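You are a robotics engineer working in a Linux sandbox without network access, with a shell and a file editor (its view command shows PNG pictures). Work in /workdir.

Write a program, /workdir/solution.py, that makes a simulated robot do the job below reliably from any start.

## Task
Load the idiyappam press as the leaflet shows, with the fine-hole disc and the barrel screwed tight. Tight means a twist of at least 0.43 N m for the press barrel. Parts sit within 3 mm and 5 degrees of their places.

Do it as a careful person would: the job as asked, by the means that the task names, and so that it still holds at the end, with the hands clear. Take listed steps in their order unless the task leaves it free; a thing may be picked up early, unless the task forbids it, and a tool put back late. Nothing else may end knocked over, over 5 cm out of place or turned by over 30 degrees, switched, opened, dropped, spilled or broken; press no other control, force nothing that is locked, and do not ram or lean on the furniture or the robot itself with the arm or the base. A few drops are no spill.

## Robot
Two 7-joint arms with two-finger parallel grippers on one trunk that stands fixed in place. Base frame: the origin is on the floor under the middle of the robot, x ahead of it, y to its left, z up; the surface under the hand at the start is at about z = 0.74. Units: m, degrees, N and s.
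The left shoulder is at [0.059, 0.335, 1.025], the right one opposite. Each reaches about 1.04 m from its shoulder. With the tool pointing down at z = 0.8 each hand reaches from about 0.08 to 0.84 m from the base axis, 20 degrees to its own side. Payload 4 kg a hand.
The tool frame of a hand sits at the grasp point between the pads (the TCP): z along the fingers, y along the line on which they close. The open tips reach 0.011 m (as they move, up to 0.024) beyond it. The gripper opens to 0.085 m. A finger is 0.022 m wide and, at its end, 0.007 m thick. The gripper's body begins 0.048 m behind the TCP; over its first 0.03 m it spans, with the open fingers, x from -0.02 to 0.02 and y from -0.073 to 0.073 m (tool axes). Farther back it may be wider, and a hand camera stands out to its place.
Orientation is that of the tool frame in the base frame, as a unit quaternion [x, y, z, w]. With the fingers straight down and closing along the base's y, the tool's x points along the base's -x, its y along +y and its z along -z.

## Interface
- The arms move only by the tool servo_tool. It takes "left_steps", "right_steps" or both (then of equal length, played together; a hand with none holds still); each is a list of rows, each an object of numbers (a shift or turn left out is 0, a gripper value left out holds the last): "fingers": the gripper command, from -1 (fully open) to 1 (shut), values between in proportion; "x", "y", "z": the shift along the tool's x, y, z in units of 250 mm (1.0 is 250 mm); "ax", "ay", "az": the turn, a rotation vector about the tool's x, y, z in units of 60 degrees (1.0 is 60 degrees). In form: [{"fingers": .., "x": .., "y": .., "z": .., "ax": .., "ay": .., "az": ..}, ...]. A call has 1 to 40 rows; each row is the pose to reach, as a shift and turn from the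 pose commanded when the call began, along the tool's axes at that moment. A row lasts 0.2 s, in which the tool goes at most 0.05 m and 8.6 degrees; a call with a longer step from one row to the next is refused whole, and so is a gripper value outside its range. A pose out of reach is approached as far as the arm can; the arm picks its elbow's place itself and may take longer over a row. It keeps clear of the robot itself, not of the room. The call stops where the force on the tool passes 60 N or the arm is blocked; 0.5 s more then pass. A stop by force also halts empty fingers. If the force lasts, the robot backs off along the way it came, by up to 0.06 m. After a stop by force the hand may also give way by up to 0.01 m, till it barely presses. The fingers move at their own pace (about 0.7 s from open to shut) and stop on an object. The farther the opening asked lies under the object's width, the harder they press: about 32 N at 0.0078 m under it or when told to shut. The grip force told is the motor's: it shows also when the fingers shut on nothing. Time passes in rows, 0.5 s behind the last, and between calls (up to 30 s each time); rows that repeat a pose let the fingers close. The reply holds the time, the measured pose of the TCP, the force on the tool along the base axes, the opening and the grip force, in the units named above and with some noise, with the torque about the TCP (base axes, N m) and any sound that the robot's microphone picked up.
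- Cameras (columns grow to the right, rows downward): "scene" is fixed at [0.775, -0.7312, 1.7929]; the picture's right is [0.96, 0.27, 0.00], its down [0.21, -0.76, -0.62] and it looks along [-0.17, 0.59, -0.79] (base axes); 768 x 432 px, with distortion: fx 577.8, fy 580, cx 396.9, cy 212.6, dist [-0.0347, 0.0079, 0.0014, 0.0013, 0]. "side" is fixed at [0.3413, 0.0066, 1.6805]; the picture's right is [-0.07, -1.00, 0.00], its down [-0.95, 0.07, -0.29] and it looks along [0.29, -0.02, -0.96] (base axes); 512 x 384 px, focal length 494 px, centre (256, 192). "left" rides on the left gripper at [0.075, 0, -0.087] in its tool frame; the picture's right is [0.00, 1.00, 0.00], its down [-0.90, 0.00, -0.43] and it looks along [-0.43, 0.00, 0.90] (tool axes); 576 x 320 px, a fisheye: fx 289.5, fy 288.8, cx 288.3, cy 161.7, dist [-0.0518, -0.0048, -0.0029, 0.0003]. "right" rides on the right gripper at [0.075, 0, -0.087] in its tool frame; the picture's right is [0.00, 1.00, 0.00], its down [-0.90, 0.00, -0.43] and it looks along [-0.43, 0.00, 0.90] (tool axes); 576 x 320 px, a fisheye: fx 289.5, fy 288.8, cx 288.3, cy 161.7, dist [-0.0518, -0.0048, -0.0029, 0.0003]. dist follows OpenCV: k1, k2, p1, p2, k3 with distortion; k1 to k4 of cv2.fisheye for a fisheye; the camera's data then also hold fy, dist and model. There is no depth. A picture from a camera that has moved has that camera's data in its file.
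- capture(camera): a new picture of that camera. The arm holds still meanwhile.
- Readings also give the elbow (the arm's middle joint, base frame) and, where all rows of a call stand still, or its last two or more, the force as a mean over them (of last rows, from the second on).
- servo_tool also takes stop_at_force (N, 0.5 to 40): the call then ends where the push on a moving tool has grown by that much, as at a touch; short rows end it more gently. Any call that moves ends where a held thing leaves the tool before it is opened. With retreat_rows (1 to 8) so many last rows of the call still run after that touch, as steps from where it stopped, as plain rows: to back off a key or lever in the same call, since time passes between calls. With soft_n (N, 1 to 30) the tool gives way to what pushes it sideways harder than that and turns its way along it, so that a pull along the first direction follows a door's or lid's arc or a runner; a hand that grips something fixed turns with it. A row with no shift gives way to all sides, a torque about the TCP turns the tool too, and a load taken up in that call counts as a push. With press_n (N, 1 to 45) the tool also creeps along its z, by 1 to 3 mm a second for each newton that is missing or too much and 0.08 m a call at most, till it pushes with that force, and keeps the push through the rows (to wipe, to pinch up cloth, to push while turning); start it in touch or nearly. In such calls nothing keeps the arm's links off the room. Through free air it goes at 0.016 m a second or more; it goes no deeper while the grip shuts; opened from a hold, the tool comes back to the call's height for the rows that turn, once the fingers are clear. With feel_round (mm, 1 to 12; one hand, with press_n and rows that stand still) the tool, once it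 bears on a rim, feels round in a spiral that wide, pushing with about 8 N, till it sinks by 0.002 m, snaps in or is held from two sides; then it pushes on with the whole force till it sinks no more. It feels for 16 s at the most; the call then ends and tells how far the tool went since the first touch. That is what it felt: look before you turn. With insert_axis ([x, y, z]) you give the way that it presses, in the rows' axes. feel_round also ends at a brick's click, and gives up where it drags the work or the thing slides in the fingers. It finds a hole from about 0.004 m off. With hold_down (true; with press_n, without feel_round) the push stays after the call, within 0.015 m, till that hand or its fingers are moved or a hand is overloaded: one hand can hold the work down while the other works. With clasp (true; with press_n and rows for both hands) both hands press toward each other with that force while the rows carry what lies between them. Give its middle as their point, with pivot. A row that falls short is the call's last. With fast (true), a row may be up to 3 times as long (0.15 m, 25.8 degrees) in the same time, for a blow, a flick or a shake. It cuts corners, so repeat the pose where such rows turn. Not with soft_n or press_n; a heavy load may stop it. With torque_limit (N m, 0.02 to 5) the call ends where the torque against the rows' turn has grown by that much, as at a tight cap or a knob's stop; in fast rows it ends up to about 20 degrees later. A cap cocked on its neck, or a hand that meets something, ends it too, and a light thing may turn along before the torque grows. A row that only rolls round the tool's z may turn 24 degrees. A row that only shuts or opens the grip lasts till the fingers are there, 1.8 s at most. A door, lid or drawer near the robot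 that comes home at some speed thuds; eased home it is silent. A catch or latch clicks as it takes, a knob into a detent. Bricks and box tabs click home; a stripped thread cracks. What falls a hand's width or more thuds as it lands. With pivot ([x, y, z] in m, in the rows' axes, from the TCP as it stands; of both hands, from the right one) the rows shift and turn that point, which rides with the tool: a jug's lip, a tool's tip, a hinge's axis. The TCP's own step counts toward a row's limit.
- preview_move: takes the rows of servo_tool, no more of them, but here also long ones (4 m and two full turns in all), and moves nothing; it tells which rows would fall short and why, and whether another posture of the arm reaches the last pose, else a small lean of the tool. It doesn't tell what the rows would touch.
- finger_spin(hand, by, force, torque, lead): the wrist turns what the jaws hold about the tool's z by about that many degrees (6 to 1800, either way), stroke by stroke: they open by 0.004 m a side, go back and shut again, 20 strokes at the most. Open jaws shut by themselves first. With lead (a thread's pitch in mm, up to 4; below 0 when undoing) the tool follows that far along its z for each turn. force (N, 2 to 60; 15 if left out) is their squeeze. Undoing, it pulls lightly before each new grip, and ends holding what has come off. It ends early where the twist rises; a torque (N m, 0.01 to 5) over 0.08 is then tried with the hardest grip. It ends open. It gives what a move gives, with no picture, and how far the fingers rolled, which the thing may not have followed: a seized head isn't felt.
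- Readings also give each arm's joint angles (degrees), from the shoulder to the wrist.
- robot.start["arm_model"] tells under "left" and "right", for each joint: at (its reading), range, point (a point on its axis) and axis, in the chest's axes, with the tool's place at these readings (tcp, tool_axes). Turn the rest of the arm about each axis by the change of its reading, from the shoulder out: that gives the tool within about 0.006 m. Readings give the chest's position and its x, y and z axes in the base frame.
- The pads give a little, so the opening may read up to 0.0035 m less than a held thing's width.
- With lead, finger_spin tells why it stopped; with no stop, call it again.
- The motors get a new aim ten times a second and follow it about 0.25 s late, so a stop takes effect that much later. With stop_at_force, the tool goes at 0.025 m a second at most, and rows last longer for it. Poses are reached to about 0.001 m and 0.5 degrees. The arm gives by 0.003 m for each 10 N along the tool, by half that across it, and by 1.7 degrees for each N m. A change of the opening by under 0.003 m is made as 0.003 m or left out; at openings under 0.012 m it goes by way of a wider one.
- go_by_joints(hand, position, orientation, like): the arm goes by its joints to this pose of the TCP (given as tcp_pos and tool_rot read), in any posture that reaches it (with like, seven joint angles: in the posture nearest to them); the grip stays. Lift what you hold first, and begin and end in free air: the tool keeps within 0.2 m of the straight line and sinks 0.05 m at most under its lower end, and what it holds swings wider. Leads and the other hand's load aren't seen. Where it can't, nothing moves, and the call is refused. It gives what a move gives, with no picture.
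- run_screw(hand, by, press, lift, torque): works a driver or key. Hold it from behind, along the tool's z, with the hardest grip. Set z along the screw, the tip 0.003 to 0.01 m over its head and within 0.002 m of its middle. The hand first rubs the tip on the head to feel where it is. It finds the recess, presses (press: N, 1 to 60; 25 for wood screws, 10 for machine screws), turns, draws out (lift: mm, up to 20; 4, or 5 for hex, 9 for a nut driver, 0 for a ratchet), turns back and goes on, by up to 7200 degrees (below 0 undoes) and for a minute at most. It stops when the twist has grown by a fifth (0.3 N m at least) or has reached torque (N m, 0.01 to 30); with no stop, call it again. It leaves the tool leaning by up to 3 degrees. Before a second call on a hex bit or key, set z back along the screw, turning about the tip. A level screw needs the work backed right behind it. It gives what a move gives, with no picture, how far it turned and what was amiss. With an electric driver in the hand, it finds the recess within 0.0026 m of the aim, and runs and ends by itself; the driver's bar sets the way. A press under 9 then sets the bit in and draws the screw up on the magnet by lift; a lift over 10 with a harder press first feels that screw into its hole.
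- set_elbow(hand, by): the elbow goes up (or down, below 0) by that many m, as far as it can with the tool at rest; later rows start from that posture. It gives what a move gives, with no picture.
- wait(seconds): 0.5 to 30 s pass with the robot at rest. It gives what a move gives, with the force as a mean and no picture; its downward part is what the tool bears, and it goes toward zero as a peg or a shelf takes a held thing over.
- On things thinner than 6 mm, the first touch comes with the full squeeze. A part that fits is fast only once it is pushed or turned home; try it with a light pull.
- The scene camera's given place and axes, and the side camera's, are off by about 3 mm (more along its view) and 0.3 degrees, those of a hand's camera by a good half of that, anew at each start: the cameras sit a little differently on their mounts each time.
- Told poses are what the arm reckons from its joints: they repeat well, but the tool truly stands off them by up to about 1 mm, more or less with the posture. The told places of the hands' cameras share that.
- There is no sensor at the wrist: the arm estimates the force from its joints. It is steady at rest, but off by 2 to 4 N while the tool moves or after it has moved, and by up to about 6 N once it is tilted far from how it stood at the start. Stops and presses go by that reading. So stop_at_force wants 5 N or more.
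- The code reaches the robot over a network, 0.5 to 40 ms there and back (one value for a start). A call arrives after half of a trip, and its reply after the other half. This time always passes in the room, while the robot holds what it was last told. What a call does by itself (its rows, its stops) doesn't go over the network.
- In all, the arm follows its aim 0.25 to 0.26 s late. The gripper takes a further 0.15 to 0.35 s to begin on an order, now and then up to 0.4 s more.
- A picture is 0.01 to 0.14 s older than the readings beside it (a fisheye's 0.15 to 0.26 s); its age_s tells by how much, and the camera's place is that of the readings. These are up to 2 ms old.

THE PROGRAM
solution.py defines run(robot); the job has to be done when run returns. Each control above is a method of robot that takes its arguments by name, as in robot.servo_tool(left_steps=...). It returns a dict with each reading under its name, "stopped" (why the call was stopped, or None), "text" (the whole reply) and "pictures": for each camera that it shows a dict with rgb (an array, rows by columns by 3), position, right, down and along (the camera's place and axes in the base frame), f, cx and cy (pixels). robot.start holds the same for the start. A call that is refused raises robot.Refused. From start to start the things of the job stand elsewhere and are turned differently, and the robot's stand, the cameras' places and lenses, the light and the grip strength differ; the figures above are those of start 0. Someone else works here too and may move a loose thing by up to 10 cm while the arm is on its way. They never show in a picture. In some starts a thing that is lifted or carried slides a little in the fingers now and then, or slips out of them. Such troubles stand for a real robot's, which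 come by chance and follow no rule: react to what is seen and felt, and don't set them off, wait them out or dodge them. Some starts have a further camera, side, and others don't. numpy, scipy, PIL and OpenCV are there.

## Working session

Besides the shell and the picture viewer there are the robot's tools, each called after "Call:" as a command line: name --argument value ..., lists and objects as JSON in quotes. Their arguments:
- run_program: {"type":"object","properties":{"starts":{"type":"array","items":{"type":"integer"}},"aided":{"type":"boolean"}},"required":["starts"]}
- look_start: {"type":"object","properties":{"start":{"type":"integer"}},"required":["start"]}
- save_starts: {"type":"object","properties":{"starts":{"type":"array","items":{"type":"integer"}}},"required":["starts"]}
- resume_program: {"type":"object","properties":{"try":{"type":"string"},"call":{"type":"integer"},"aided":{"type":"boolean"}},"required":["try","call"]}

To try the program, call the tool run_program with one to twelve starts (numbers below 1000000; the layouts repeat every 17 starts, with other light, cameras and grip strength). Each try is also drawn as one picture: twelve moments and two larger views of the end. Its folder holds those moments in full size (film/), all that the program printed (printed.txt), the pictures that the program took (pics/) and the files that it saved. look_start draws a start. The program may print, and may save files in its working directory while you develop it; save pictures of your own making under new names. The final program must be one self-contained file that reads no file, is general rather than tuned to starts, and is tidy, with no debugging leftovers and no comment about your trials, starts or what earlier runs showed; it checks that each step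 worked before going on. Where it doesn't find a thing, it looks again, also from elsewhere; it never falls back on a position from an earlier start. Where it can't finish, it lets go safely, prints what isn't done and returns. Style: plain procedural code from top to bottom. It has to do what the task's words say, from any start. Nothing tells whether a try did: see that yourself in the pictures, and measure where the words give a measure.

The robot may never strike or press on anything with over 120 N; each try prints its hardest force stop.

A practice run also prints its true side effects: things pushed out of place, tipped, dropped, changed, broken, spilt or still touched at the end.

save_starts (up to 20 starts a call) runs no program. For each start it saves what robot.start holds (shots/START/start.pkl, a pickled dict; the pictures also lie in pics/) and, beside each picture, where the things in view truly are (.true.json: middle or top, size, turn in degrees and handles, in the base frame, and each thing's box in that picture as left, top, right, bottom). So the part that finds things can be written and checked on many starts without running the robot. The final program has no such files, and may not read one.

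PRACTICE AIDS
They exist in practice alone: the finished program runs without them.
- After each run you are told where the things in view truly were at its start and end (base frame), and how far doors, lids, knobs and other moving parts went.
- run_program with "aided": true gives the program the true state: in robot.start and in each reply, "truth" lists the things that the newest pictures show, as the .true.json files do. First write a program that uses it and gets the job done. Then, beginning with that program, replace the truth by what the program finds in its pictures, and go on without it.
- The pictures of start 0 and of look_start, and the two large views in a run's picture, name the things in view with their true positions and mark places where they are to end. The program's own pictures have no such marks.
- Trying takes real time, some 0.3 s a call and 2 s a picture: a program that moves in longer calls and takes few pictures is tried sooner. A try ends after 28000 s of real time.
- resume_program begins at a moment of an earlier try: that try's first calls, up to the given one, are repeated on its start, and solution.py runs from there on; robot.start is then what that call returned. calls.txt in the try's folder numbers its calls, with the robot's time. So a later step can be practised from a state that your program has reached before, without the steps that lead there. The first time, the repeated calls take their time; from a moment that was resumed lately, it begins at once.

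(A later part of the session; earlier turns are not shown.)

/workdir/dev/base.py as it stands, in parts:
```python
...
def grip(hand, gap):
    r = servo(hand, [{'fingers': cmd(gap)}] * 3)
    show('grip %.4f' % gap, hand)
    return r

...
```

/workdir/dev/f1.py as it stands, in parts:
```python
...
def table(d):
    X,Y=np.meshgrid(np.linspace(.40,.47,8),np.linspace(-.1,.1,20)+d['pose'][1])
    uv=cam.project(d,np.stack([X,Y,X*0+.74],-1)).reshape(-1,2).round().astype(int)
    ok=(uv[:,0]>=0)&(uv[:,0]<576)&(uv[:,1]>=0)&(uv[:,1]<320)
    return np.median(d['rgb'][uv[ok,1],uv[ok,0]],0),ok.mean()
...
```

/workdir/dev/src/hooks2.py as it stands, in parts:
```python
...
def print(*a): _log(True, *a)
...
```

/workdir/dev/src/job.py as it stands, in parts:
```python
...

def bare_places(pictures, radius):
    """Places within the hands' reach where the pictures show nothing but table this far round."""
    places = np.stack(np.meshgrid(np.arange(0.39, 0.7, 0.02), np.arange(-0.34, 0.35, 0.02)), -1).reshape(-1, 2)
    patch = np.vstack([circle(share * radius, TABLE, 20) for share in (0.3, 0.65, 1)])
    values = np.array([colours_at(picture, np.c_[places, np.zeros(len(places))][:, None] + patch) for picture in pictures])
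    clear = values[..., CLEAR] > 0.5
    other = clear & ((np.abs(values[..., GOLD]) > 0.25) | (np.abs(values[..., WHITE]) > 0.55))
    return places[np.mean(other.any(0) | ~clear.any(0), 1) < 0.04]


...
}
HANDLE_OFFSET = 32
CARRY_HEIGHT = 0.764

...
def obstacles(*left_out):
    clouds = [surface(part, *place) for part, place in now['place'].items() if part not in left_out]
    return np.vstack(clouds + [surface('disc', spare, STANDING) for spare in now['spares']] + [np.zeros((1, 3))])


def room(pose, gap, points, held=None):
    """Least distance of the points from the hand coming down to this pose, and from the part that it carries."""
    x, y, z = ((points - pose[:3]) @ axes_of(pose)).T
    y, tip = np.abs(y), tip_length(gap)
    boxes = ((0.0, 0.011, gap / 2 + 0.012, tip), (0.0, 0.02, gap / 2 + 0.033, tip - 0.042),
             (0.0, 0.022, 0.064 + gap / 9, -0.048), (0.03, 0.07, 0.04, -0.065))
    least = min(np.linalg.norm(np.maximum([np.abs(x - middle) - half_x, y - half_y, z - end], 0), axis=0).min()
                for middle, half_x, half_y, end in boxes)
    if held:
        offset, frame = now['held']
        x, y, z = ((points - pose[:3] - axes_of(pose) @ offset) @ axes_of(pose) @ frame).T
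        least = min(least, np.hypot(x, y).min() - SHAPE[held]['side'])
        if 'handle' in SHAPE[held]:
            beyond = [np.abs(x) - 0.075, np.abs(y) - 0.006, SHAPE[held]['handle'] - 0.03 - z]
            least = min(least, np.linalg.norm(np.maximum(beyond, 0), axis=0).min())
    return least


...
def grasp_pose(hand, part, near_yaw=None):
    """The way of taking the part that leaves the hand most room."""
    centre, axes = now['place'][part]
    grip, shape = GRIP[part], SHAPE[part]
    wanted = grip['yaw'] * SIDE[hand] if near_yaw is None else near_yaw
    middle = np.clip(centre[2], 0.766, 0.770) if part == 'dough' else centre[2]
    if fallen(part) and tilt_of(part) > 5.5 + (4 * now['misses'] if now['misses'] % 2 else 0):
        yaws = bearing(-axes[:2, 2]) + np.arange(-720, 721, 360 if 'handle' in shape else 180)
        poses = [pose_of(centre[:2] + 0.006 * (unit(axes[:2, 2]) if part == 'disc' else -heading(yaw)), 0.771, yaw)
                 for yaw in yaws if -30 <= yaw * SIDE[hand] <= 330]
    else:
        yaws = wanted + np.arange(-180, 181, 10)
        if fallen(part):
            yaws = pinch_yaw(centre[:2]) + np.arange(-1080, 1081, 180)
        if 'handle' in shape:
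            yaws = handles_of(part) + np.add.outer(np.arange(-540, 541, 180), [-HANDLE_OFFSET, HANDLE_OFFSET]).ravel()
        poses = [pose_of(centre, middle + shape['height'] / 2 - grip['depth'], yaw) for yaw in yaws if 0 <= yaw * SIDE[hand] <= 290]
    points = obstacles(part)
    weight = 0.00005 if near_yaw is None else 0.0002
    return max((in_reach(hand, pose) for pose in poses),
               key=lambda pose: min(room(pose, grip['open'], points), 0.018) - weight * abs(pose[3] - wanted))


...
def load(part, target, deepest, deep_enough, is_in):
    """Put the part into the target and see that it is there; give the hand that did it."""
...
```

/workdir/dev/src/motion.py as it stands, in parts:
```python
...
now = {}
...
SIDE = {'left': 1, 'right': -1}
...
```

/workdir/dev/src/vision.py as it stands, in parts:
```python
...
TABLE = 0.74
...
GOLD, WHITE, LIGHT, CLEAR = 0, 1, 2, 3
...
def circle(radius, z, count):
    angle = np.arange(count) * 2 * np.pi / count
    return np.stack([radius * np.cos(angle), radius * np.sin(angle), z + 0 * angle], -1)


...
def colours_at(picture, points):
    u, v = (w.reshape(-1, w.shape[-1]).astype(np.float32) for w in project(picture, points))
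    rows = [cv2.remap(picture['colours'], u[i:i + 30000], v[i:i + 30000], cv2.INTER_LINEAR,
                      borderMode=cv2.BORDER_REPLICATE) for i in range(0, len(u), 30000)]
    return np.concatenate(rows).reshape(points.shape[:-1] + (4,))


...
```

Call:
run_program --starts '[1080,1092,1093,1094,1095,1096,1097,1098,1099,1100,1101,1102]' --aided true

```text
start 1080: the program ran to its end; ended at 555 s after 375 calls; force stops 0; side effects: none; picture: runs/072_start1080/film.png
truly, at the start (base frame, m): press ring middle [0.652, 0.046, 0.751], turned -77.0 degrees; fine-hole disc middle [0.607, 0.253, 0.757], turned -86.0 degrees; dough roll middle [0.612, -0.149, 0.77], turned -101.0 degrees; press plunger middle [0.702, -0.208, 0.795], turned -101.0 degrees; press barrel middle [0.712, 0.261, 0.791], turned -86.0 degrees; star disc middle [0.602, 0.323, 0.757], turned -86.0 degrees; slot disc middle [0.613, 0.184, 0.757], turned -86.0 degrees; blue tray middle [0.662, 0.257, 0.748], turned -86.0 degrees; green tray middle [0.658, -0.199, 0.745], turned -101.0 degrees
truly, at the end (base frame, m): press ring middle [0.454, 0.003, 0.751], turned 152.0 degrees; fine-hole disc middle [0.454, 0.003, 0.745], turned 168.0 degrees; dough roll middle [0.455, 0.003, 0.772], turned -100.0 degrees; press plunger middle [0.454, 0.002, 0.849], turned -55.0 degrees; press barrel middle [0.454, 0.003, 0.794], turned 125.0 degrees; star disc middle [0.602, 0.323, 0.757], turned -86.0 degrees; slot disc middle [0.613, 0.184, 0.757], turned -86.0 degrees; blue tray middle [0.662, 0.258, 0.748], turned -86.0 degrees; green tray middle [0.658, -0.199, 0.745], turned -101.0 degrees
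  98.3 call 69 hunt left disc from find<pick<load<load_disc
FELT 101.1 [0.455, 0.002, 0.794]
TWIST 0.97
The barrel is tight, at a twist of 0.97 N m.
The press is loaded.
END 555 s, 375 calls, 93 pictures

start 1092: the program ran to its end; ended at 567 s after 392 calls; force stops 0; side effects: none; picture: runs/072_start1092/film.png
truly, at the start (base frame, m): press ring middle [0.645, 0.004, 0.751], turned -89.0 degrees; fine-hole disc middle [0.602, 0.178, 0.757], turned -80.0 degrees; dough roll middle [0.603, -0.19, 0.77], turned -88.0 degrees; press plunger middle [0.704, -0.226, 0.795], turned -88.0 degrees; press barrel middle [0.705, 0.196, 0.791], turned -80.0 degrees; star disc middle [0.59, 0.247, 0.757], turned -80.0 degrees; slot disc middle [0.614, 0.109, 0.757], turned -80.0 degrees; blue tray middle [0.656, 0.187, 0.748], turned -80.0 degrees; green tray middle [0.659, -0.228, 0.745], turned -88.0 degrees
truly, at the end (base frame, m): press ring middle [0.458, -0.005, 0.751], turned 135.0 degrees; fine-hole disc middle [0.457, -0.005, 0.745], turned 166.0 degrees; dough roll middle [0.459, -0.005, 0.772], turned -95.0 degrees; press plunger middle [0.458, -0.005, 0.849], turned -55.0 degrees; press barrel middle [0.458, -0.005, 0.794], turned 125.0 degrees; star disc middle [0.59, 0.247, 0.757], turned -80.0 degrees; green tray middle [0.659, -0.228, 0.745], turned -88.0 degrees; blue tray middle [0.656, 0.187, 0.748], turned -80.0 degrees; slot disc middle [0.614, 0.109, 0.757], turned -80.0 degrees
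FELT 101.0 [0.457, -0.004, 0.794]
TWIST 0.94
The barrel is tight, at a twist of 0.95 N m.
HELD 76 plunger False [ 0.7044 -0.2257  0.7934] err [-1.6  0.3 -1.6] foot err [-1.5 -0.3] yaw err -0.3 tilt 0.6/1 m 0.92 off [-0.6 -0.3 57. ]
 484.1 call 339 put_down right plunger from load<load_plunger
 492.2 call 344 hunt right plunger from load<load_plunger
The press is loaded.
END 567 s, 392 calls, 95 pictures

start 1093: the program ran to its end; ended at 549 s after 385 calls; force stops 0; side effects: none; picture: runs/072_start1093/film.png
truly, at the start (base frame, m): press ring middle [0.645, 0.0, 0.751], turned -82.0 degrees; fine-hole disc middle [0.596, 0.191, 0.757], turned -76.0 degrees; dough roll middle [0.612, -0.196, 0.77], turned -88.0 degrees; press plunger middle [0.714, -0.232, 0.795], turned -88.0 degrees; press barrel middle [0.698, 0.216, 0.791], turned -76.0 degrees; green tray middle [0.669, -0.234, 0.745], turned -88.0 degrees; star disc middle [0.579, 0.259, 0.757], turned -76.0 degrees; slot disc middle [0.613, 0.123, 0.757], turned -76.0 degrees; blue tray middle [0.649, 0.204, 0.748], turned -76.0 degrees
truly, at the end (base frame, m): press ring middle [0.449, -0.011, 0.751], turned 138.0 degrees; fine-hole disc middle [0.449, -0.011, 0.745], turned 156.0 degrees; dough roll middle [0.448, -0.012, 0.772], turned -95.0 degrees; press plunger middle [0.449, -0.01, 0.849], turned -62.0 degrees; press barrel middle [0.449, -0.011, 0.794], turned 117.0 degrees; star disc middle [0.579, 0.259, 0.757], turned -76.0 degrees; blue tray middle [0.649, 0.204, 0.748], turned -76.0 degrees; slot disc middle [0.613, 0.123, 0.757], turned -76.0 degrees; green tray middle [0.669, -0.234, 0.745], turned -88.0 degrees
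  33.2 call 20 hunt left ring from pick<set_ring
FELT 101.1 [0.451, -0.009, 0.794]
TWIST 0.79
The barrel is tight, at a twist of 0.79 N m.
The press is loaded.
END 549 s, 385 calls, 95 pictures

start 1094: the program ran to its end; ended at 552 s after 387 calls; force stops 0; side effects: none; picture: runs/072_start1094/film.png
truly, at the start (base frame, m): press ring middle [0.711, -0.038, 0.751], turned -109.0 degrees; fine-hole disc middle [0.65, 0.216, 0.757], turned -105.0 degrees; dough roll middle [0.667, -0.18, 0.77], turned -93.0 degrees; press plunger middle [0.765, -0.226, 0.795], turned -93.0 degrees; press barrel middle [0.751, 0.189, 0.791], turned -105.0 degrees; slot disc middle [0.631, 0.148, 0.757], turned -105.0 degrees; star disc middle [0.668, 0.284, 0.757], turned -105.0 degrees; blue tray middle [0.703, 0.202, 0.748], turned -105.0 degrees; green tray middle [0.72, -0.224, 0.745], turned -93.0 degrees
truly, at the end (base frame, m): press ring middle [0.463, -0.003, 0.751], turned 113.0 degrees; fine-hole disc middle [0.463, -0.003, 0.745], turned 160.0 degrees; dough roll middle [0.463, -0.003, 0.772], turned -93.0 degrees; press plunger middle [0.463, -0.003, 0.849], turned -60.0 degrees; press barrel middle [0.463, -0.003, 0.794], turned 119.0 degrees; star disc middle [0.668, 0.284, 0.757], turned -105.0 degrees; slot disc middle [0.631, 0.148, 0.757], turned -105.0 degrees; blue tray middle [0.703, 0.202, 0.748], turned -105.0 degrees; green tray middle [0.72, -0.224, 0.745], turned -93.0 degrees
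FELT 101.4 [0.462, -0.002, 0.794]
TWIST 0.72
The barrel is tight, at a twist of 0.72 N m.
The press is loaded.
END 552 s, 387 calls, 97 pictures

start 1095: the program ran to its end; ended at 551 s after 383 calls; force stops 0; side effects: none; picture: runs/072_start1095/film.png
truly, at the start (base frame, m): press ring middle [0.577, -0.037, 0.751], turned -115.0 degrees; fine-hole disc middle [0.556, 0.187, 0.757], turned -87.0 degrees; dough roll middle [0.564, -0.188, 0.77], turned -100.0 degrees; press plunger middle [0.656, -0.244, 0.795], turned -100.0 degrees; press barrel middle [0.66, 0.192, 0.791], turned -87.0 degrees; slot disc middle [0.559, 0.117, 0.757], turned -87.0 degrees; green tray middle [0.612, -0.237, 0.745], turned -100.0 degrees; star disc middle [0.552, 0.257, 0.757], turned -87.0 degrees; blue tray middle [0.61, 0.19, 0.748], turned -87.0 degrees
truly, at the end (base frame, m): press ring middle [0.462, -0.007, 0.751], turned 115.0 degrees; fine-hole disc middle [0.461, -0.007, 0.745], turned 160.0 degrees; dough roll middle [0.462, -0.006, 0.772], turned -93.0 degrees; press plunger middle [0.462, -0.006, 0.849], turned -61.0 degrees; press barrel middle [0.462, -0.007, 0.794], turned 118.0 degrees; star disc middle [0.552, 0.257, 0.757], turned -87.0 degrees; green tray middle [0.612, -0.237, 0.745], turned -100.0 degrees; blue tray middle [0.611, 0.19, 0.748], turned -87.0 degrees; slot disc middle [0.559, 0.117, 0.757], turned -87.0 degrees
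  34.6 call 18 hunt right ring from pick<set_ring
FELT 100.6 [0.46, -0.006, 0.794]
TWIST 0.77
The barrel is tight, at a twist of 0.77 N m.
The press is loaded.
END 551 s, 383 calls, 95 pictures

start 1096: the program ran to its end; ended at 690 s after 487 calls; force stops 0; side effects: none; picture: runs/072_start1096/film.png
truly, at the start (base frame, m): press ring middle [0.66, -0.072, 0.751], turned -95.0 degrees; fine-hole disc middle [0.59, 0.14, 0.757], turned -97.0 degrees; dough roll middle [0.603, -0.249, 0.77], turned -91.0 degrees; press plunger middle [0.702, -0.29, 0.795], turned -91.0 degrees; press barrel middle [0.694, 0.128, 0.791], turned -97.0 degrees; slot disc middle [0.581, 0.071, 0.757], turned -97.0 degrees; star disc middle [0.598, 0.21, 0.757], turned -97.0 degrees; blue tray middle [0.644, 0.134, 0.748], turned -97.0 degrees; green tray middle [0.657, -0.29, 0.745], turned -91.0 degrees
truly, at the end (base frame, m): press ring middle [0.458, -0.002, 0.751], turned 136.0 degrees; fine-hole disc middle [0.458, -0.003, 0.745], turned 163.0 degrees; dough roll middle [0.458, -0.001, 0.772], turned -93.0 degrees; press plunger middle [0.458, -0.002, 0.849], turned -56.0 degrees; press barrel middle [0.458, -0.002, 0.794], turned 122.0 degrees; star disc middle [0.58, 0.214, 0.757], turned -96.0 degrees; green tray middle [0.657, -0.29, 0.745], turned -91.0 degrees; blue tray middle [0.628, 0.138, 0.748], turned -97.0 degrees; slot disc middle [0.566, 0.075, 0.757], turned -97.0 degrees
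  96.4 call 73 hunt left ring from find<calibrate<calibrate<check_cameras
HELD 54 barrel False [0.615  0.1474 0.7896] err [ 0.   1.4 -2.4] foot err [1.9 2.2] yaw err 0.2 tilt 2.5/2 m 0.95 off [-5.   0.6 53.1]
 216.2 call 174 put_down left barrel from load<load_barrel
 239.7 call 190 hunt left barrel from load<load_barrel
FELT 101.2 [0.456, -0.002, 0.794]
TWIST 1.08
The barrel is tight, at a twist of 1.08 N m.
HELD 106 plunger False [ 0.7001 -0.2904  0.7957] err [-0.9  0.6 -3.3] foot err [-0.5  0. ] yaw err -0.6 tilt 0.7/1 m 0.93 off [-0.2  0.9 55.1]
 601.1 call 430 put_down right plunger from load<load_plunger
 610.0 call 435 hunt right plunger from load<load_plunger
The press is loaded.
END 690 s, 487 calls, 127 pictures

start 1097: the program ran to its end; ended at 581 s after 399 calls; force stops 0; side effects: none; picture: runs/072_start1097/film.png
truly, at the start (base frame, m): press ring middle [0.652, 0.046, 0.751], turned -77.0 degrees; fine-hole disc middle [0.607, 0.253, 0.757], turned -86.0 degrees; dough roll middle [0.612, -0.149, 0.77], turned -101.0 degrees; press plunger middle [0.702, -0.208, 0.795], turned -101.0 degrees; press barrel middle [0.712, 0.261, 0.791], turned -86.0 degrees; slot disc middle [0.613, 0.184, 0.757], turned -86.0 degrees; green tray middle [0.658, -0.199, 0.745], turned -101.0 degrees; star disc middle [0.602, 0.323, 0.757], turned -86.0 degrees; blue tray middle [0.662, 0.257, 0.748], turned -86.0 degrees
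truly, at the end (base frame, m): press ring middle [0.446, -0.001, 0.751], turned 149.0 degrees; fine-hole disc middle [0.446, -0.001, 0.745], turned 164.0 degrees; dough roll middle [0.447, 0.001, 0.772], turned -99.0 degrees; press plunger middle [0.446, -0.001, 0.849], turned -54.0 degrees; press barrel middle [0.446, -0.001, 0.794], turned 125.0 degrees; star disc middle [0.602, 0.323, 0.757], turned -86.0 degrees; slot disc middle [0.613, 0.184, 0.757], turned -86.0 degrees; blue tray middle [0.662, 0.258, 0.748], turned -86.0 degrees; green tray middle [0.658, -0.199, 0.745], turned -101.0 degrees
  33.4 call 18 hunt left ring from pick<set_ring
FELT 100.8 [0.447, -0.002, 0.794]
TWIST 0.86
The barrel is tight, at a twist of 0.86 N m.
HELD 81 plunger False [ 0.7017 -0.2088  0.7929] err [-0.3 -0.8 -2.1] foot err [ 0.1 -1.8] yaw err -0.4 tilt 1.2/0 m 0.96 off [-0.8 -0.4 57.5]
 497.9 call 346 put_down right plunger from load<load_plunger
 506.1 call 351 hunt right plunger from load<load_plunger
The press is loaded.
END 581 s, 399 calls, 100 pictures

start 1098: the program ran to its end; ended at 589 s after 404 calls; force stops 0; side effects: none; picture: runs/072_start1098/film.png
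truly, at the start (base frame, m): press ring middle [0.696, -0.036, 0.751], turned -84.0 degrees; fine-hole disc middle [0.658, 0.185, 0.757], turned -83.0 degrees; dough roll middle [0.668, -0.196, 0.77], turned -91.0 degrees; press plunger middle [0.767, -0.237, 0.795], turned -91.0 degrees; press barrel middle [0.762, 0.198, 0.791], turned -83.0 degrees; star disc middle [0.649, 0.254, 0.757], turned -83.0 degrees; slot disc middle [0.666, 0.115, 0.757], turned -83.0 degrees; blue tray middle [0.712, 0.192, 0.748], turned -83.0 degrees; green tray middle [0.722, -0.236, 0.745], turned -91.0 degrees
truly, at the end (base frame, m): press ring middle [0.459, -0.009, 0.751], turned 137.0 degrees; fine-hole disc middle [0.46, -0.009, 0.745], turned 158.0 degrees; dough roll middle [0.459, -0.007, 0.772], turned -93.0 degrees; press plunger middle [0.459, -0.008, 0.849], turned -59.0 degrees; press barrel middle [0.459, -0.009, 0.794], turned 119.0 degrees; star disc middle [0.649, 0.254, 0.757], turned -83.0 degrees; slot disc middle [0.666, 0.115, 0.757], turned -83.0 degrees; green tray middle [0.722, -0.236, 0.745], turned -91.0 degrees; blue tray middle [0.712, 0.192, 0.748], turned -83.0 degrees
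HELD 40 barrel False [0.7615 0.195  0.7903] err [ 0.5 -1.  -1.7] foot err [ 1.  -0.9] yaw err 0.3 tilt 0.6/0 m 0.94 off [ 2.2 -0.4 51.7]
 150.5 call 122 put_down left barrel from load<load_barrel
 160.1 call 129 hunt left barrel from load<load_barrel
FELT 101.1 [0.459, -0.008, 0.794]
TWIST 0.95
The barrel is tight, at a twist of 0.95 N m.
The press is loaded.
END 589 s, 404 calls, 101 pictures

start 1099: the program ran to its end; ended at 295 s after 269 calls; force stops 0; side effects: none; picture: runs/072_start1099/film.png
truly, at the start (base frame, m): press ring middle [0.661, -0.079, 0.751], turned -104.0 degrees; fine-hole disc middle [0.6, 0.117, 0.757], turned -77.0 degrees; dough roll middle [0.607, -0.247, 0.77], turned -89.0 degrees; press plunger middle [0.708, -0.285, 0.795], turned -89.0 degrees; press barrel middle [0.702, 0.141, 0.791], turned -77.0 degrees; green tray middle [0.663, -0.286, 0.745], turned -89.0 degrees; star disc middle [0.584, 0.185, 0.757], turned -77.0 degrees; slot disc middle [0.616, 0.049, 0.757], turned -77.0 degrees; blue tray middle [0.653, 0.129, 0.748], turned -77.0 degrees
truly, at the end (base frame, m): press ring middle [0.714, -0.052, 0.751], turned -138.0 degrees; fine-hole disc middle [0.587, 0.08, 0.757], turned -82.0 degrees; dough roll middle [0.607, -0.247, 0.77], turned -89.0 degrees; press plunger middle [0.708, -0.285, 0.795], turned -89.0 degrees; press barrel middle [0.692, 0.095, 0.791], turned -82.0 degrees; star disc middle [0.577, 0.149, 0.757], turned -82.0 degrees; green tray middle [0.663, -0.286, 0.745], turned -89.0 degrees; blue tray middle [0.642, 0.089, 0.748], turned -82.0 degrees; slot disc middle [0.597, 0.011, 0.757], turned -82.0 degrees
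!41 r shift_held<carry<set_ring stopped in row 5 (right hand): the held thing left the tool; the comma []
LOST 9 ring gap 0.0009 {'centre': [0.572, -0.049, 0.751], 'tilt': 0}
  41.1 call 28 put_down right ring from set_ring
LOST 13 ring gap 0.0588 {'centre': [0.581, -0.047, 0.751], 'tilt': 0}
  62.0 call 47 hunt right ring from pick<set_ring
LOST 18 ring gap 0.0585 {'centre': [0.593, -0.046, 0.751], 'tilt': 0}
  81.4 call 66 hunt right ring from pick<set_ring
LOST 23 ring gap 0.0585 {'centre': [0.605, -0.048, 0.751], 'tilt': 0}
 100.5 call 85 hunt right ring from pick<set_ring
LOST 28 ring gap 0.0588 {'centre': [0.617, -0.049, 0.751], 'tilt': 0}
 120.7 call 104 hunt right ring from pick<set_ring
LOST 33 ring gap 0.0585 {'centre': [0.631, -0.049, 0.751], 'tilt': 0}
 140.7 call 123 hunt right ring from pick<set_ring
LOST 38 ring gap 0.0585 {'centre': [0.642, -0.049, 0.751], 'tilt': 0}
 160.7 call 142 hunt right ring from pick<set_ring
LOST 43 ring gap 0.0585 {'centre': [0.653, -0.048, 0.751], 'tilt': 0}
 182.9 call 162 hunt right ring from pick<set_ring
LOST 48 ring gap 0.0585 {'centre': [0.665, -0.048, 0.751], 'tilt': 0}
 202.1 call 181 hunt right ring from pick<set_ring
LOST 53 ring gap 0.0585 {'centre': [0.677, -0.049, 0.751], 'tilt': 0}
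 222.2 call 200 hunt right ring from pick<set_ring
LOST 58 ring gap 0.0588 {'centre': [0.689, -0.05, 0.751], 'tilt': 0}
 245.6 call 223 hunt right ring from pick<set_ring
LOST 63 ring gap 0.0588 {'centre': [0.7, -0.05, 0.751], 'tilt': 0}
 265.7 call 242 hunt right ring from pick<set_ring
LOST 68 ring gap 0.0585 {'centre': [0.714, -0.052, 0.751], 'tilt': 0}
 285.5 call 261 hunt right ring from pick<set_ring
Stopped: the ring cannot be picked up. Not done: setting out the ring; checking the cameras; laying the fine-hole disc in the ring; setting the barrel in the ring; screwing the barrel tight; putting in the dough; resting the plunger on the dough.
END 295 s, 269 calls, 71 pictures

start 1100: the program ran to its end; ended at 572 s after 398 calls; force stops 0; side effects: none; picture: runs/072_start1100/film.png
truly, at the start (base frame, m): press ring middle [0.665, -0.065, 0.751], turned -92.0 degrees; fine-hole disc middle [0.602, 0.174, 0.757], turned -103.0 degrees; dough roll middle [0.582, -0.245, 0.77], turned -74.0 degrees; press plunger middle [0.689, -0.255, 0.795], turned -74.0 degrees; press barrel middle [0.705, 0.151, 0.791], turned -103.0 degrees; slot disc middle [0.587, 0.106, 0.757], turned -103.0 degrees; green tray middle [0.646, -0.268, 0.745], turned -74.0 degrees; star disc middle [0.618, 0.243, 0.757], turned -103.0 degrees; blue tray middle [0.656, 0.162, 0.748], turned -103.0 degrees
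truly, at the end (base frame, m): press ring middle [0.466, -0.014, 0.751], turned 135.0 degrees; fine-hole disc middle [0.466, -0.014, 0.745], turned 165.0 degrees; dough roll middle [0.466, -0.014, 0.772], turned -75.0 degrees; press plunger middle [0.466, -0.014, 0.849], turned -54.0 degrees; press barrel middle [0.466, -0.014, 0.794], turned 125.0 degrees; star disc middle [0.618, 0.243, 0.757], turned -103.0 degrees; green tray middle [0.646, -0.268, 0.745], turned -74.0 degrees; slot disc middle [0.587, 0.106, 0.757], turned -103.0 degrees; blue tray middle [0.656, 0.162, 0.748], turned -103.0 degrees
FELT 101.4 [0.467, -0.014, 0.794]
TWIST 1.0
The barrel is tight, at a twist of 1.00 N m.
HELD 79 plunger False [ 0.6887 -0.2558  0.7931] err [-0.3  0.2 -1.9] foot err [0.1 0. ] yaw err -0.5 tilt 0.5/0 m 0.95 off [ 0.2 -0.7 57.3]
 486.7 call 343 put_down right plunger from load<load_plunger
 497.6 call 349 hunt right plunger from load<load_plunger
The press is loaded.
END 572 s, 398 calls, 98 pictures

start 1101: the program ran to its end; ended at 548 s after 378 calls; force stops 0; side effects: none; picture: runs/072_start1101/film.png
truly, at the start (base frame, m): press ring middle [0.633, -0.03, 0.751], turned -75.0 degrees; fine-hole disc middle [0.604, 0.21, 0.757], turned -94.0 degrees; dough roll middle [0.607, -0.187, 0.77], turned -99.0 degrees; press plunger middle [0.699, -0.242, 0.795], turned -99.0 degrees; press barrel middle [0.709, 0.202, 0.791], turned -94.0 degrees; green tray middle [0.655, -0.235, 0.745], turned -99.0 degrees; slot disc middle [0.599, 0.14, 0.757], turned -94.0 degrees; star disc middle [0.61, 0.28, 0.757], turned -94.0 degrees; blue tray middle [0.659, 0.206, 0.748], turned -94.0 degrees
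truly, at the end (base frame, m): press ring middle [0.455, -0.004, 0.751], turned 155.0 degrees; fine-hole disc middle [0.454, -0.004, 0.745], turned 167.0 degrees; dough roll middle [0.456, -0.002, 0.772], turned -93.0 degrees; press plunger middle [0.455, -0.004, 0.849], turned -54.0 degrees; press barrel middle [0.455, -0.004, 0.794], turned 125.0 degrees; star disc middle [0.61, 0.28, 0.757], turned -94.0 degrees; slot disc middle [0.599, 0.14, 0.757], turned -94.0 degrees; green tray middle [0.655, -0.235, 0.745], turned -99.0 degrees; blue tray middle [0.659, 0.205, 0.748], turned -94.0 degrees
FELT 100.2 [0.455, -0.004, 0.794]
TWIST 0.96
The barrel is tight, at a twist of 0.96 N m.
The press is loaded.
END 548 s, 378 calls, 93 pictures

start 1102: the program ran to its end; ended at 740 s after 538 calls; force stops 0; side effects: none; picture: runs/072_start1102/film.png
truly, at the start (base frame, m): press ring middle [0.694, 0.087, 0.751], turned -105.0 degrees; fine-hole disc middle [0.645, 0.326, 0.757], turned -97.0 degrees; dough roll middle [0.65, -0.096, 0.77], turned -81.0 degrees; press plunger middle [0.756, -0.12, 0.795], turned -81.0 degrees; press barrel middle [0.749, 0.312, 0.791], turned -97.0 degrees; slot disc middle [0.636, 0.256, 0.757], turned -97.0 degrees; star disc middle [0.654, 0.395, 0.757], turned -97.0 degrees; blue tray middle [0.7, 0.319, 0.748], turned -97.0 degrees; green tray middle [0.711, -0.127, 0.745], turned -81.0 degrees
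truly, at the end (base frame, m): press ring middle [0.456, -0.002, 0.751], turned 122.0 degrees; fine-hole disc middle [0.455, -0.002, 0.745], turned -93.0 degrees; dough roll middle [0.458, -0.002, 0.772], turned -75.0 degrees; press plunger middle [0.456, -0.003, 0.849], turned -54.0 degrees; press barrel middle [0.456, -0.002, 0.794], turned 125.0 degrees; slot disc middle [0.636, 0.256, 0.757], turned -97.0 degrees; star disc middle [0.654, 0.395, 0.757], turned -97.0 degrees; blue tray middle [0.7, 0.319, 0.748], turned -97.0 degrees; green tray middle [0.711, -0.127, 0.745], turned -81.0 degrees
 104.0 call 76 hunt left disc from find<pick<load<load_disc
!129 l shift_held<carry<bring_over<insert stopped in row 1 (left hand): the held thing left the tool; the comman []
LOST 37 disc gap 0.0439 {'centre': [0.517, 0.18, 0.741], 'tilt': 0}
 129.3 call 105 put_down left disc from load<load_disc
 132.4 call 107 hunt left disc from load<load_disc
 149.0 call 123 pinch_up_disc left from close_on<pick<load<load_disc
 161.6 call 130 hunt left disc from pick<load<load_disc
 171.8 call 141 pinch_up_disc left from close_on<pick<load<load_disc
!186 l shift_held<carry<bring_over<insert stopped in row 5 (left hand): the held thing left the tool; the comman []
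LOST 49 disc gap 0.0445 {'centre': [0.475, 0.101, 0.741], 'tilt': 0}
 185.6 call 153 put_down left disc from load<load_disc
 188.6 call 155 hunt left disc from load<load_disc
 206.3 call 171 pinch_up_disc left from close_on<pick<load<load_disc
!223 l shift_held<bring_over<insert<load stopped in row 3 (left hand): the held thing left the tool; the comman []
LOST 59 disc gap 0.0445 {'centre': [0.459, 0.055, 0.741], 'tilt': 0}
 223.3 call 187 put_down left disc from load<load_disc
 247.8 call 205 hunt left disc from load<load_disc
 260.4 call 218 pinch_up_disc left from close_on<pick<load<load_disc
FELT 101.3 [0.456, -0.001, 0.794]
TWIST 0.86
The barrel is tight, at a twist of 0.86 N m.
The press is loaded.
END 740 s, 538 calls, 136 pictures
```

```bash
cp /workdir/dev/final_069.py /workdir/solution.py
```

```text
(no output)
```

```bash
cd /workdir/runs; grep -v "travel<" 072_start1099/full.txt | sed -n 18,75p | cut -c1-200; python - <<'EOF'
import pickle,cv2,numpy as np
D=pickle.load(open('072_start1099/data.pkl','rb'))
last=None
for i,d in enumerate(D):
    t=d['truth'].get('blue tray')
    if t and t['centre']!=last:
        print(i,d['clock'],d['tag'],t['centre'],t['yaw']); last=t['centre']
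ims=[]
for i in (6,9,11,12,13,18):
    im=cv2.imdecode(D[i]['png'],1)
    cv2.putText(im,'%d %s'%(i,D[i]['tag'][:40]),(5,15),0,0.5,(0,255,255),1)
    ims.append(im)
cv2.imwrite('/tmp/m.png',np.vstack([np.hstack(ims[i:i+2]) for i in range(0,6,2)]))
EOF
```

```text
    32.3 R pick<set_ring [ 0.6617 -0.0782  0.7865] [-30.   0.   0.] err [-0.7 -0.8  0.3] [-0.   0.1  0.2] gap 0.0852 0.2 F [3.2, 2.9, 2.4] Mz -0.07 E [ 0.4  -0.18  1.23] [ 24  60   5  55  -5  64 130] 
    34.1 R close_on<pick<set_ring [ 0.6617 -0.0782  0.758 ] [-30.   0.   0.] err [-0.6 -0.6 -0.8] [-0.   0.1  0.2] gap 0.0852 0.1 F [1.1, 2.2, 2.0] Mz -0.22 E [ 0.4  -0.18  1.22] [ 24  63   4  56  -4 
    35.9 R fingers<close_on<pick<set_ring [ 0.6617 -0.0782  0.758 ] [-30.   0.   0.] err [-0.1 -0.8  1.4] [-0.1  0.1  0.1] gap 0.0585 41.1 F [2.3, 2.0, 4.8] Mz -0.19 E [ 0.4  -0.18  1.22] [ 24  63   4
PIC 6 call 22 still_held<still_held<take_hold<pick
HELD 6 ring True [ 0.6616 -0.0787  0.7466] err [ 0.6  0.3 -4.4] foot err [0.7 0.3] yaw err -0.0 tilt 0.8/0 m 0.97 off [ 0.2  0.2 12.8]
    37.5 R shift_held<carry<set_ring [ 0.6619 -0.0791  0.7878] [-30.   -0.6   0.3] err [-0.5 -0.5 -0.7] [-0.1  0.1 -0.3] gap 0.0585 41.1 F [1.1, 1.9, -1.8] Mz -0.18 E [ 0.4  -0.19  1.23] [ 24  61   4 
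PIC 7 call 24 still_held<still_held<shift_held<carry
HELD 7 ring True [ 0.6613 -0.0792  0.7742] err [ 0.3 -0.2 -4.8] foot err [ 0.3 -0.3] yaw err -0.0 tilt 0.2/1 m 1.00 off [ 0.2  0.3 12.9]
    39.2 R shift_held<carry<set_ring [ 0.6083 -0.0598  0.7879] [-30.   0.   0.] err [-0.3 -0.7  0.1] [-0.3  0.   0.1] gap 0.0585 41.2 F [0.6, 1.6, -0.8] Mz 0.03 E [ 0.37 -0.17  1.27] [ 28  55   4  68 
PIC 8 call 26 still_held<still_held<shift_held<carry
HELD 8 ring True [ 0.6082 -0.0603  0.7745] err [ 0.2 -0.3 -5.5] foot err [ 0.4 -0.3] yaw err -0.0 tilt 0.6/0 m 0.98 off [-0.1  0.3 13.5]
    41.1 R shift_held<carry<set_ring [ 0.5553 -0.0398  0.7885] [-30.   0.   0.] err [-0.4 -0.4  0.2] [-0.1 -0.1  0.1] gap 0.0009 1.6 F [1.7, 1.3, 0.4] Mz -0.07 E [ 0.34 -0.16  1.29] [ 32  51   4  77  
PIC 9 call 28 still_held<still_held<shift_held<carry
LOST 9 ring gap 0.0009 {'centre': [0.572, -0.049, 0.751], 'tilt': 0}
  41.1 call 28 put_down right ring from set_ring
    43.1 R fingers<release<put_down<set_ring [ 0.5549 -0.0402  0.7887] [-30.1  -0.1   0.1] err [-0.1 -0.2 -0.2] [ 0.  -0.1 -0.1] gap 0.0745 0.0 F [1.7, 1.4, 0.4] Mz -0.07 E [ 0.34 -0.16  1.29] [ 32  5
    44.7 R release<put_down<set_ring [ 0.5549 -0.0402  0.8337] [-30.1  -0.1   0.1] err [ 0.  -0.1  0.3] [ 0.  -0.1 -0.1] gap 0.0745 0.0 F [1.0, 2.5, 1.1] Mz -0.18 E [ 0.32 -0.17  1.31] [ 32  47   4  7
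PIC 10 call 33 view<find<set_ring
SEEN 10 ring 0.015 [ 0.5716 -0.0481  0.7429] err [-0.4  0.9 -8.1] foot err [-0.4  0.9] yaw err -0.0 tilt 0.0/0 m 0.99 find<set_ring
PIC 11 call 35 view<find<pick<set_ring
SEEN 11 ring 0.015 [ 0.5726 -0.0482  0.7402] err [  0.6   0.8 -10.8] foot err [0.6 0.8] yaw err -0.0 tilt 0.0/0 m 1.00 find<pick<set_ring
PIC 12 call 38 pick<set_ring
SEEN 12 ring 0.008 [ 0.5727 -0.0486  0.7452] err [ 0.7  0.4 -5.8] foot err [0.7 0.4] yaw err -0.0 tilt 0.0/0 m 0.96 pick<set_ring
    51.3 R pick<set_ring [ 0.5727 -0.0486  0.7862] [-30.   0.   0.] err [ 0.2 -0.3 -0.1] [-0.1 -0.2  0.1] gap 0.0852 0.1 F [0.9, 2.1, 0.5] Mz -0.17 E [ 0.35 -0.16  1.28] [ 31  52   4  74  -5  54 124] 
    53.1 R close_on<pick<set_ring [ 0.5727 -0.0486  0.7577] [-30.   0.   0.] err [0.9 1.5 2.6] [-0.   0.3  0.4] gap 0.086 1.9 F [0.4, 2.9, 4.9] Mz -0.07 E [ 0.36 -0.16  1.27] [ 31  54   4  75  -4  50 
    54.1 R close_on<pick<set_ring [ 0.5727 -0.0486  0.7577] [-30.   0.   0.] err [1.2 1.7 2.5] [0.1 0.3 0.2] gap 0.086 2.0 F [0.6, 4.5, 7.3] Mz -0.03 E [ 0.36 -0.16  1.27] [ 31  54   4  75  -4  50 124
    55.0 R close_on<pick<set_ring [ 0.5727 -0.0486  0.7577] [-30.   0.   0.] err [1.1 1.3 2.3] [0.2 0.1 0.6] gap 0.086 1.7 F [1.9, 5.9, 10.4] Mz -0.08 E [ 0.36 -0.16  1.27] [ 30  54   4  75  -4  50 12
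    56.7 R fingers<close_on<pick<set_ring [ 0.5738 -0.0473  0.76  ] [-29.8   0.1   0.6] err [2.7 2.3 8.9] [-0.1  0.8  0.7] gap 0.0588 41.9 F [2.0, 6.2, 20.2] Mz -0.03 E [ 0.35 -0.17  1.28] [ 30  53   
PIC 13 call 44 still_held<still_held<take_hold<pick
LOST 13 ring gap 0.0588 {'centre': [0.581, -0.047, 0.751], 'tilt': 0}
    59.5 R fingers<release<pick<set_ring [ 0.5738 -0.0473  0.76  ] [-29.8   0.1   0.6] err [3.1 2.  9.1] [-0.1  0.7  0.8] gap 0.0852 0.0 F [1.2, 2.9, 1.2] Mz -0.09 E [ 0.36 -0.17  1.28] [ 30  53   3  
    61.1 R release<pick<set_ring [ 0.5738 -0.0473  0.805 ] [-29.8   0.1   0.6] err [-2.3 -3.8 -7.1] [-0.1 -0.7 -1.1] gap 0.0852 0.1 F [1.6, 1.0, -0.7] Mz -0.05 E [ 0.35 -0.17  1.29] [ 30  51   4  74  
    62.0 R release<pick<set_ring [ 0.5738 -0.0473  0.805 ] [-29.8   0.1   0.6] err [-0.6  0.5 -0.8] [-0.1 -0.1 -0.2] gap 0.0852 0.0 F [1.6, 0.7, -1.5] Mz -0.12 E [ 0.34 -0.17  1.29] [ 30  51   3  74  
  62.0 call 47 hunt right ring from pick<set_ring
PIC 14 call 50 hunt<pick<set_ring
PIC 15 call 52 hunt<pick<set_ring
SEEN 15 ring 0.14 [ 0.5815 -0.046   0.7438] err [-0.5  1.  -7.2] foot err [-0.5  1. ] yaw err -0.0 tilt 0.0/0 m 1.00 hunt<pick<set_ring
PIC 16 call 54 view<find<pick<set_ring
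SEEN 16 ring 0.015 [ 0.5819 -0.0463  0.7419] err [-0.1  0.7 -9.1] foot err [-0.1  0.7] yaw err -0.0 tilt 0.0/0 m 0.99 find<pick<set_ring
PIC 17 call 57 pick<set_ring
SEEN 17 ring 0.008 [ 0.5819 -0.0471  0.7454] err [-0.1 -0.1 -5.6] foot err [-0.1 -0.1] yaw err -0.0 tilt 0.0/0 m 0.94 pick<set_ring
    71.0 R pick<set_ring [ 0.5819 -0.0471  0.7864] [-30.   0.   0.] err [-0.6 -0.1  0. ] [-0.2  0.   0. ] gap 0.0852 0.0 F [0.6, 1.7, 0.0] Mz -0.02 E [ 0.36 -0.17  1.28] [ 30  53   3  72  -3  55 123] 
    72.9 R close_on<pick<set_ring [ 0.5819 -0.0471  0.7579] [-30.   0.   0.] err [0.1 1.5 2.8] [-0.1  0.3  0.4] gap 0.0857 2.0 F [1.7, 2.1, 4.3] Mz 0.04 E [ 0.36 -0.16  1.27] [ 29  55   2  73  -2  51 
    73.8 R close_on<pick<set_ring [ 0.5819 -0.0471  0.7579] [-30.   0.   0.] err [1.2 2.5 2. ] [0.1 0.3 0.2] gap 0.086 3.3 F [1.4, 3.7, 7.8] Mz 0.06 E [ 0.36 -0.16  1.26] [ 30  55   2  73  -2  52 123]
    74.8 R close_on<pick<set_ring [ 0.5819 -0.0471  0.7579] [-30.   0.   0.] err [0.3 1.4 2.4] [0.1 0.5 0.5] gap 0.086 2.4 F [3.1, 4.3, 9.6] Mz 0.05 E [ 0.36 -0.17  1.26] [ 29  55   2  73  -2  51 124]
    76.5 R fingers<close_on<pick<set_ring [ 0.5822 -0.0457  0.7603] [-29.9   0.5   0.5] err [3.6 3.2 9. ] [-0.1  0.4  1. ] gap 0.0585 41.7 F [4.3, 7.7, 20.6] Mz -0.02 E [ 0.36 -0.17  1.27] [ 29  54   
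PIC 18 call 63 still_held<still_held<take_hold<pick
LOST 18 ring gap 0.0585 {'centre': [0.593, -0.046, 0.751], 'tilt': 0}
    79.0 R fingers<release<pick<set_ring [ 0.5822 -0.0457  0.7603] [-29.9   0.5   0.5] err [3.3 2.4 9. ] [-0.1  0.4  1. ] gap 0.0852 0.1 F [3.1, 2.1, -0.1] Mz -0.07 E [ 0.36 -0.17  1.27] [ 29  54   1 
    80.5 R release<pick<set_ring [ 0.5822 -0.0457  0.8053] [-29.9   0.5   0.5] err [-0.8 -4.5 -7.6] [-0.1 -1.2 -1.1] gap 0.0852 0.0 F [0.9, 3.1, 0.9] Mz -0.08 E [ 0.36 -0.17  1.28] [ 29  52   2  71  -
    81.4 R release<pick<set_ring [ 0.5822 -0.0457  0.8053] [-29.9   0.5   0.5] err [-0.6  1.1 -0.4] [-0.1  0.1  0.2] gap 0.0852 0.1 F [-0.1, 3.2, 0.9] Mz -0.06 E [ 0.35 -0.18  1.29] [ 29  51   1  72  
  81.4 call 66 hunt right ring from pick<set_ring
PIC 19 call 69 hunt<pick<set_ring
PIC 20 call 71 hunt<pick<set_ring
SEEN 20 ring 0.14 [ 0.5919 -0.0453  0.7426] err [-1.1  1.7 -8.4] foot err [-1.1  1.7] yaw err -0.0 tilt 0.0/0 m 1.00 hunt<pick<set_ring
PIC 21 call 73 view<find<pick<set_ring
SEEN 21 ring 0.015 [ 0.5925 -0.0461  0.7411] err [-0.5  0.9 -9.9] foot err [-0.5  0.9] yaw err -0.0 tilt 0.0/0 m 1.00 find<pick<set_ring
PIC 22 call 76 pick<set_ring
0 4.5 survey [0.653, 0.129, 0.748] -77.0
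13 56.7 still_held<still_held<take_hold<pick [0.651, 0.122, 0.748] -77.0
18 76.5 still_held<still_held<take_hold<pick [0.65, 0.12, 0.748] -77.0
23 96.0 still_held<still_held<take_hold<pick [0.647, 0.115, 0.748] -78.0
28 116.1 still_held<still_held<take_hold<pick [0.645, 0.109, 0.748] -78.0
33 135.9 still_held<still_held<take_hold<pick [0.645, 0.106, 0.748] -79.0
38 155.6 still_held<still_held<take_hold<pick [0.644, 0.104, 0.748] -79.0
43 178.1 still_held<still_held<take_hold<pick [0.644, 0.102, 0.748] -79.0
48 197.5 still_held<still_held<take_hold<pick [0.643, 0.1, 0.748] -80.0
53 217.4 still_held<still_held<take_hold<pick [0.643, 0.096, 0.748] -81.0
58 240.9 still_held<still_held<take_hold<pick [0.643, 0.094, 0.748] -81.0
63 261.0 still_held<still_held<take_hold<pick [0.643, 0.092, 0.748] -81.0
68 280.9 still_held<still_held<take_hold<pick [0.642, 0.089, 0.748] -82.0
```

View /tmp/m.png

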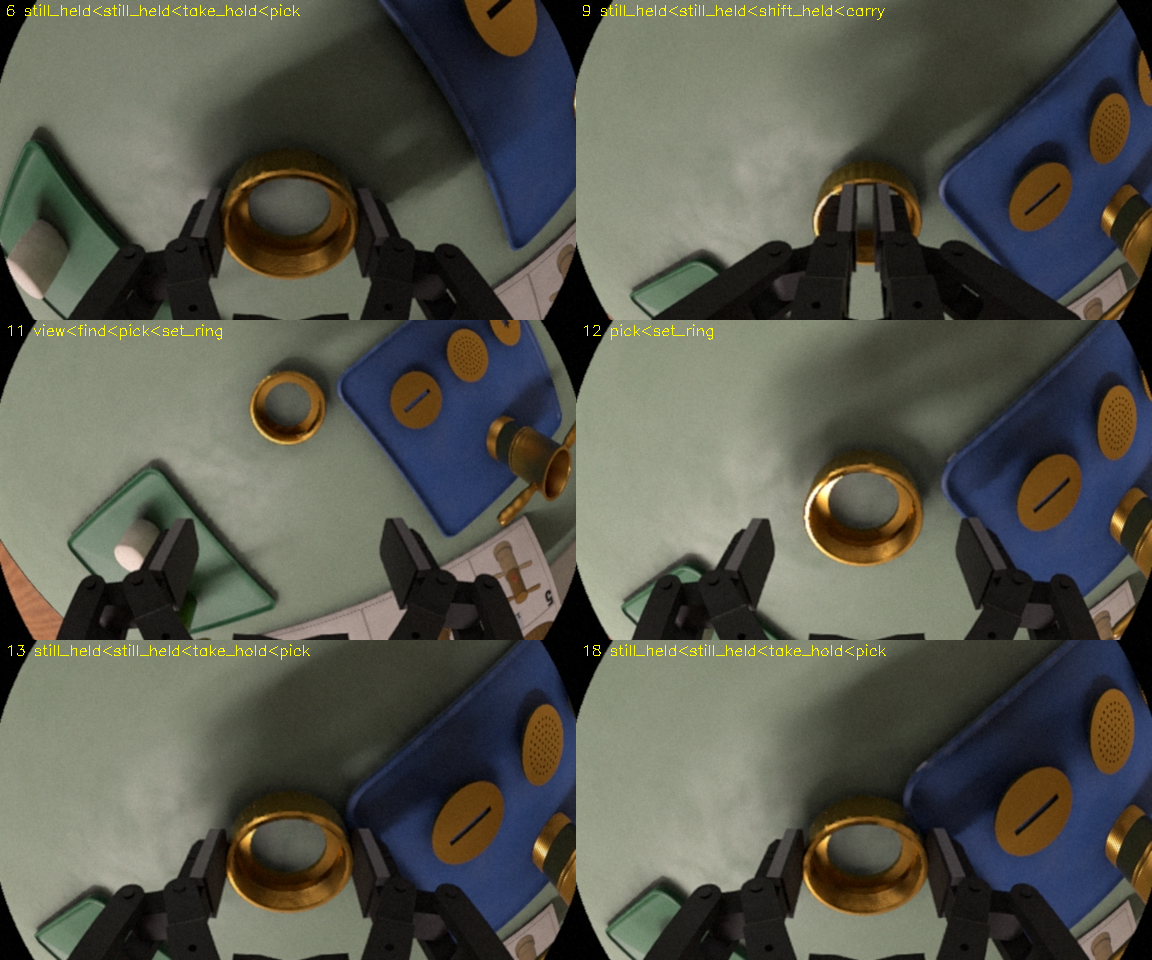

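```bash
cd /workdir/dev/src; cp job.py job_072.py; python - <<'EOF'
s=open('job.py').read()
def rep(old,new):
    global s
    assert s.count(old)==1, old
    s=s.replace(old,new)
rep('''def bare_places(pictures, radius):''','''def not_table(values):
    return (values[..., CLEAR] > 0.5) & ((np.abs(values[..., GOLD]) > 0.25) | (np.abs(values[..., WHITE]) > 0.55))


def bare_places(pictures, radius):''')
rep('''    clear = values[..., CLEAR] > 0.5
    other = clear & ((np.abs(values[..., GOLD]) > 0.25) | (np.abs(values[..., WHITE]) > 0.55))
    return places[np.mean(other.any(0) | ~clear.any(0), 1) < 0.04]
''','''    return places[np.mean(not_table(values).any(0) | (values[..., CLEAR] <= 0.5).all(0), 1) < 0.04]
''')
rep('''def room(pose, gap, points, held=None):''','''def tray_edges(xy):
    """Points round this place, at the height of a tray's edge, where the last look showed no bare table."""
    points = np.vstack([circle(radius, TABLE + 0.01, 60) for radius in (0.042, 0.05, 0.058)]) + np.r_[xy, 0]
    return points[not_table(colours_at(now['pictures'][0], points))]


def room(pose, gap, points, held=None):''')
rep('''    """The way of taking the part that leaves the hand most room."""''','''    """The way of taking the part that leaves the hand most room; after a miss, rather from another side."""''')
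rep('''    wanted = grip['yaw'] * SIDE[hand] if near_yaw is None else near_yaw
    middle = np.clip(centre[2], 0.766, 0.770) if part == 'dough' else centre[2]
''','''    wanted = (grip['yaw'] + 45 * (now['misses'] % 3)) * SIDE[hand] if near_yaw is None else near_yaw
    middle = np.clip(centre[2], *RESTING[part]) if part in RESTING else centre[2]
''')
rep('''    points = obstacles(part)
    weight = ''','''    points = np.vstack([obstacles(part), tray_edges(centre[:2])]) if part == 'ring' else obstacles(part)
    weight = ''')
rep('''HANDLE_OFFSET = 32
''','''# The lowest and highest that the middles of these parts can be when they stand on the table or a tray.
RESTING = {'ring': (0.751, 0.754), 'dough': (0.766, 0.770)}
HANDLE_OFFSET = 32
''')
open('job.py','w').write(s)
EOF
python - <<'EOF'
import pickle
D=pickle.load(open('/workdir/runs/072_start1099/data.pkl','rb'))
for k in ('blue tray','green tray','ring'): print(D[0]['all_truth'][k])
EOF
```

```text
{'name': 'blue tray', 'centre': [0.653, 0.129, 0.748], 'size': [0.24, 0.22, 0.016], 'yaw': -77.0, 'tilt': 0, 'foot_top_z': [0.74, 0.756]}
{'name': 'green tray', 'centre': [0.663, -0.286, 0.745], 'size': [0.22, 0.22, 0.011], 'yaw': -89.0, 'tilt': 0, 'foot_top_z': [0.74, 0.751]}
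{'name': 'press ring', 'centre': [0.661, -0.079, 0.751], 'size': [0.059, 0.059, 0.022], 'yaw': -104.0, 'tilt': 0, 'foot_top_z': [0.74, 0.762]}
```

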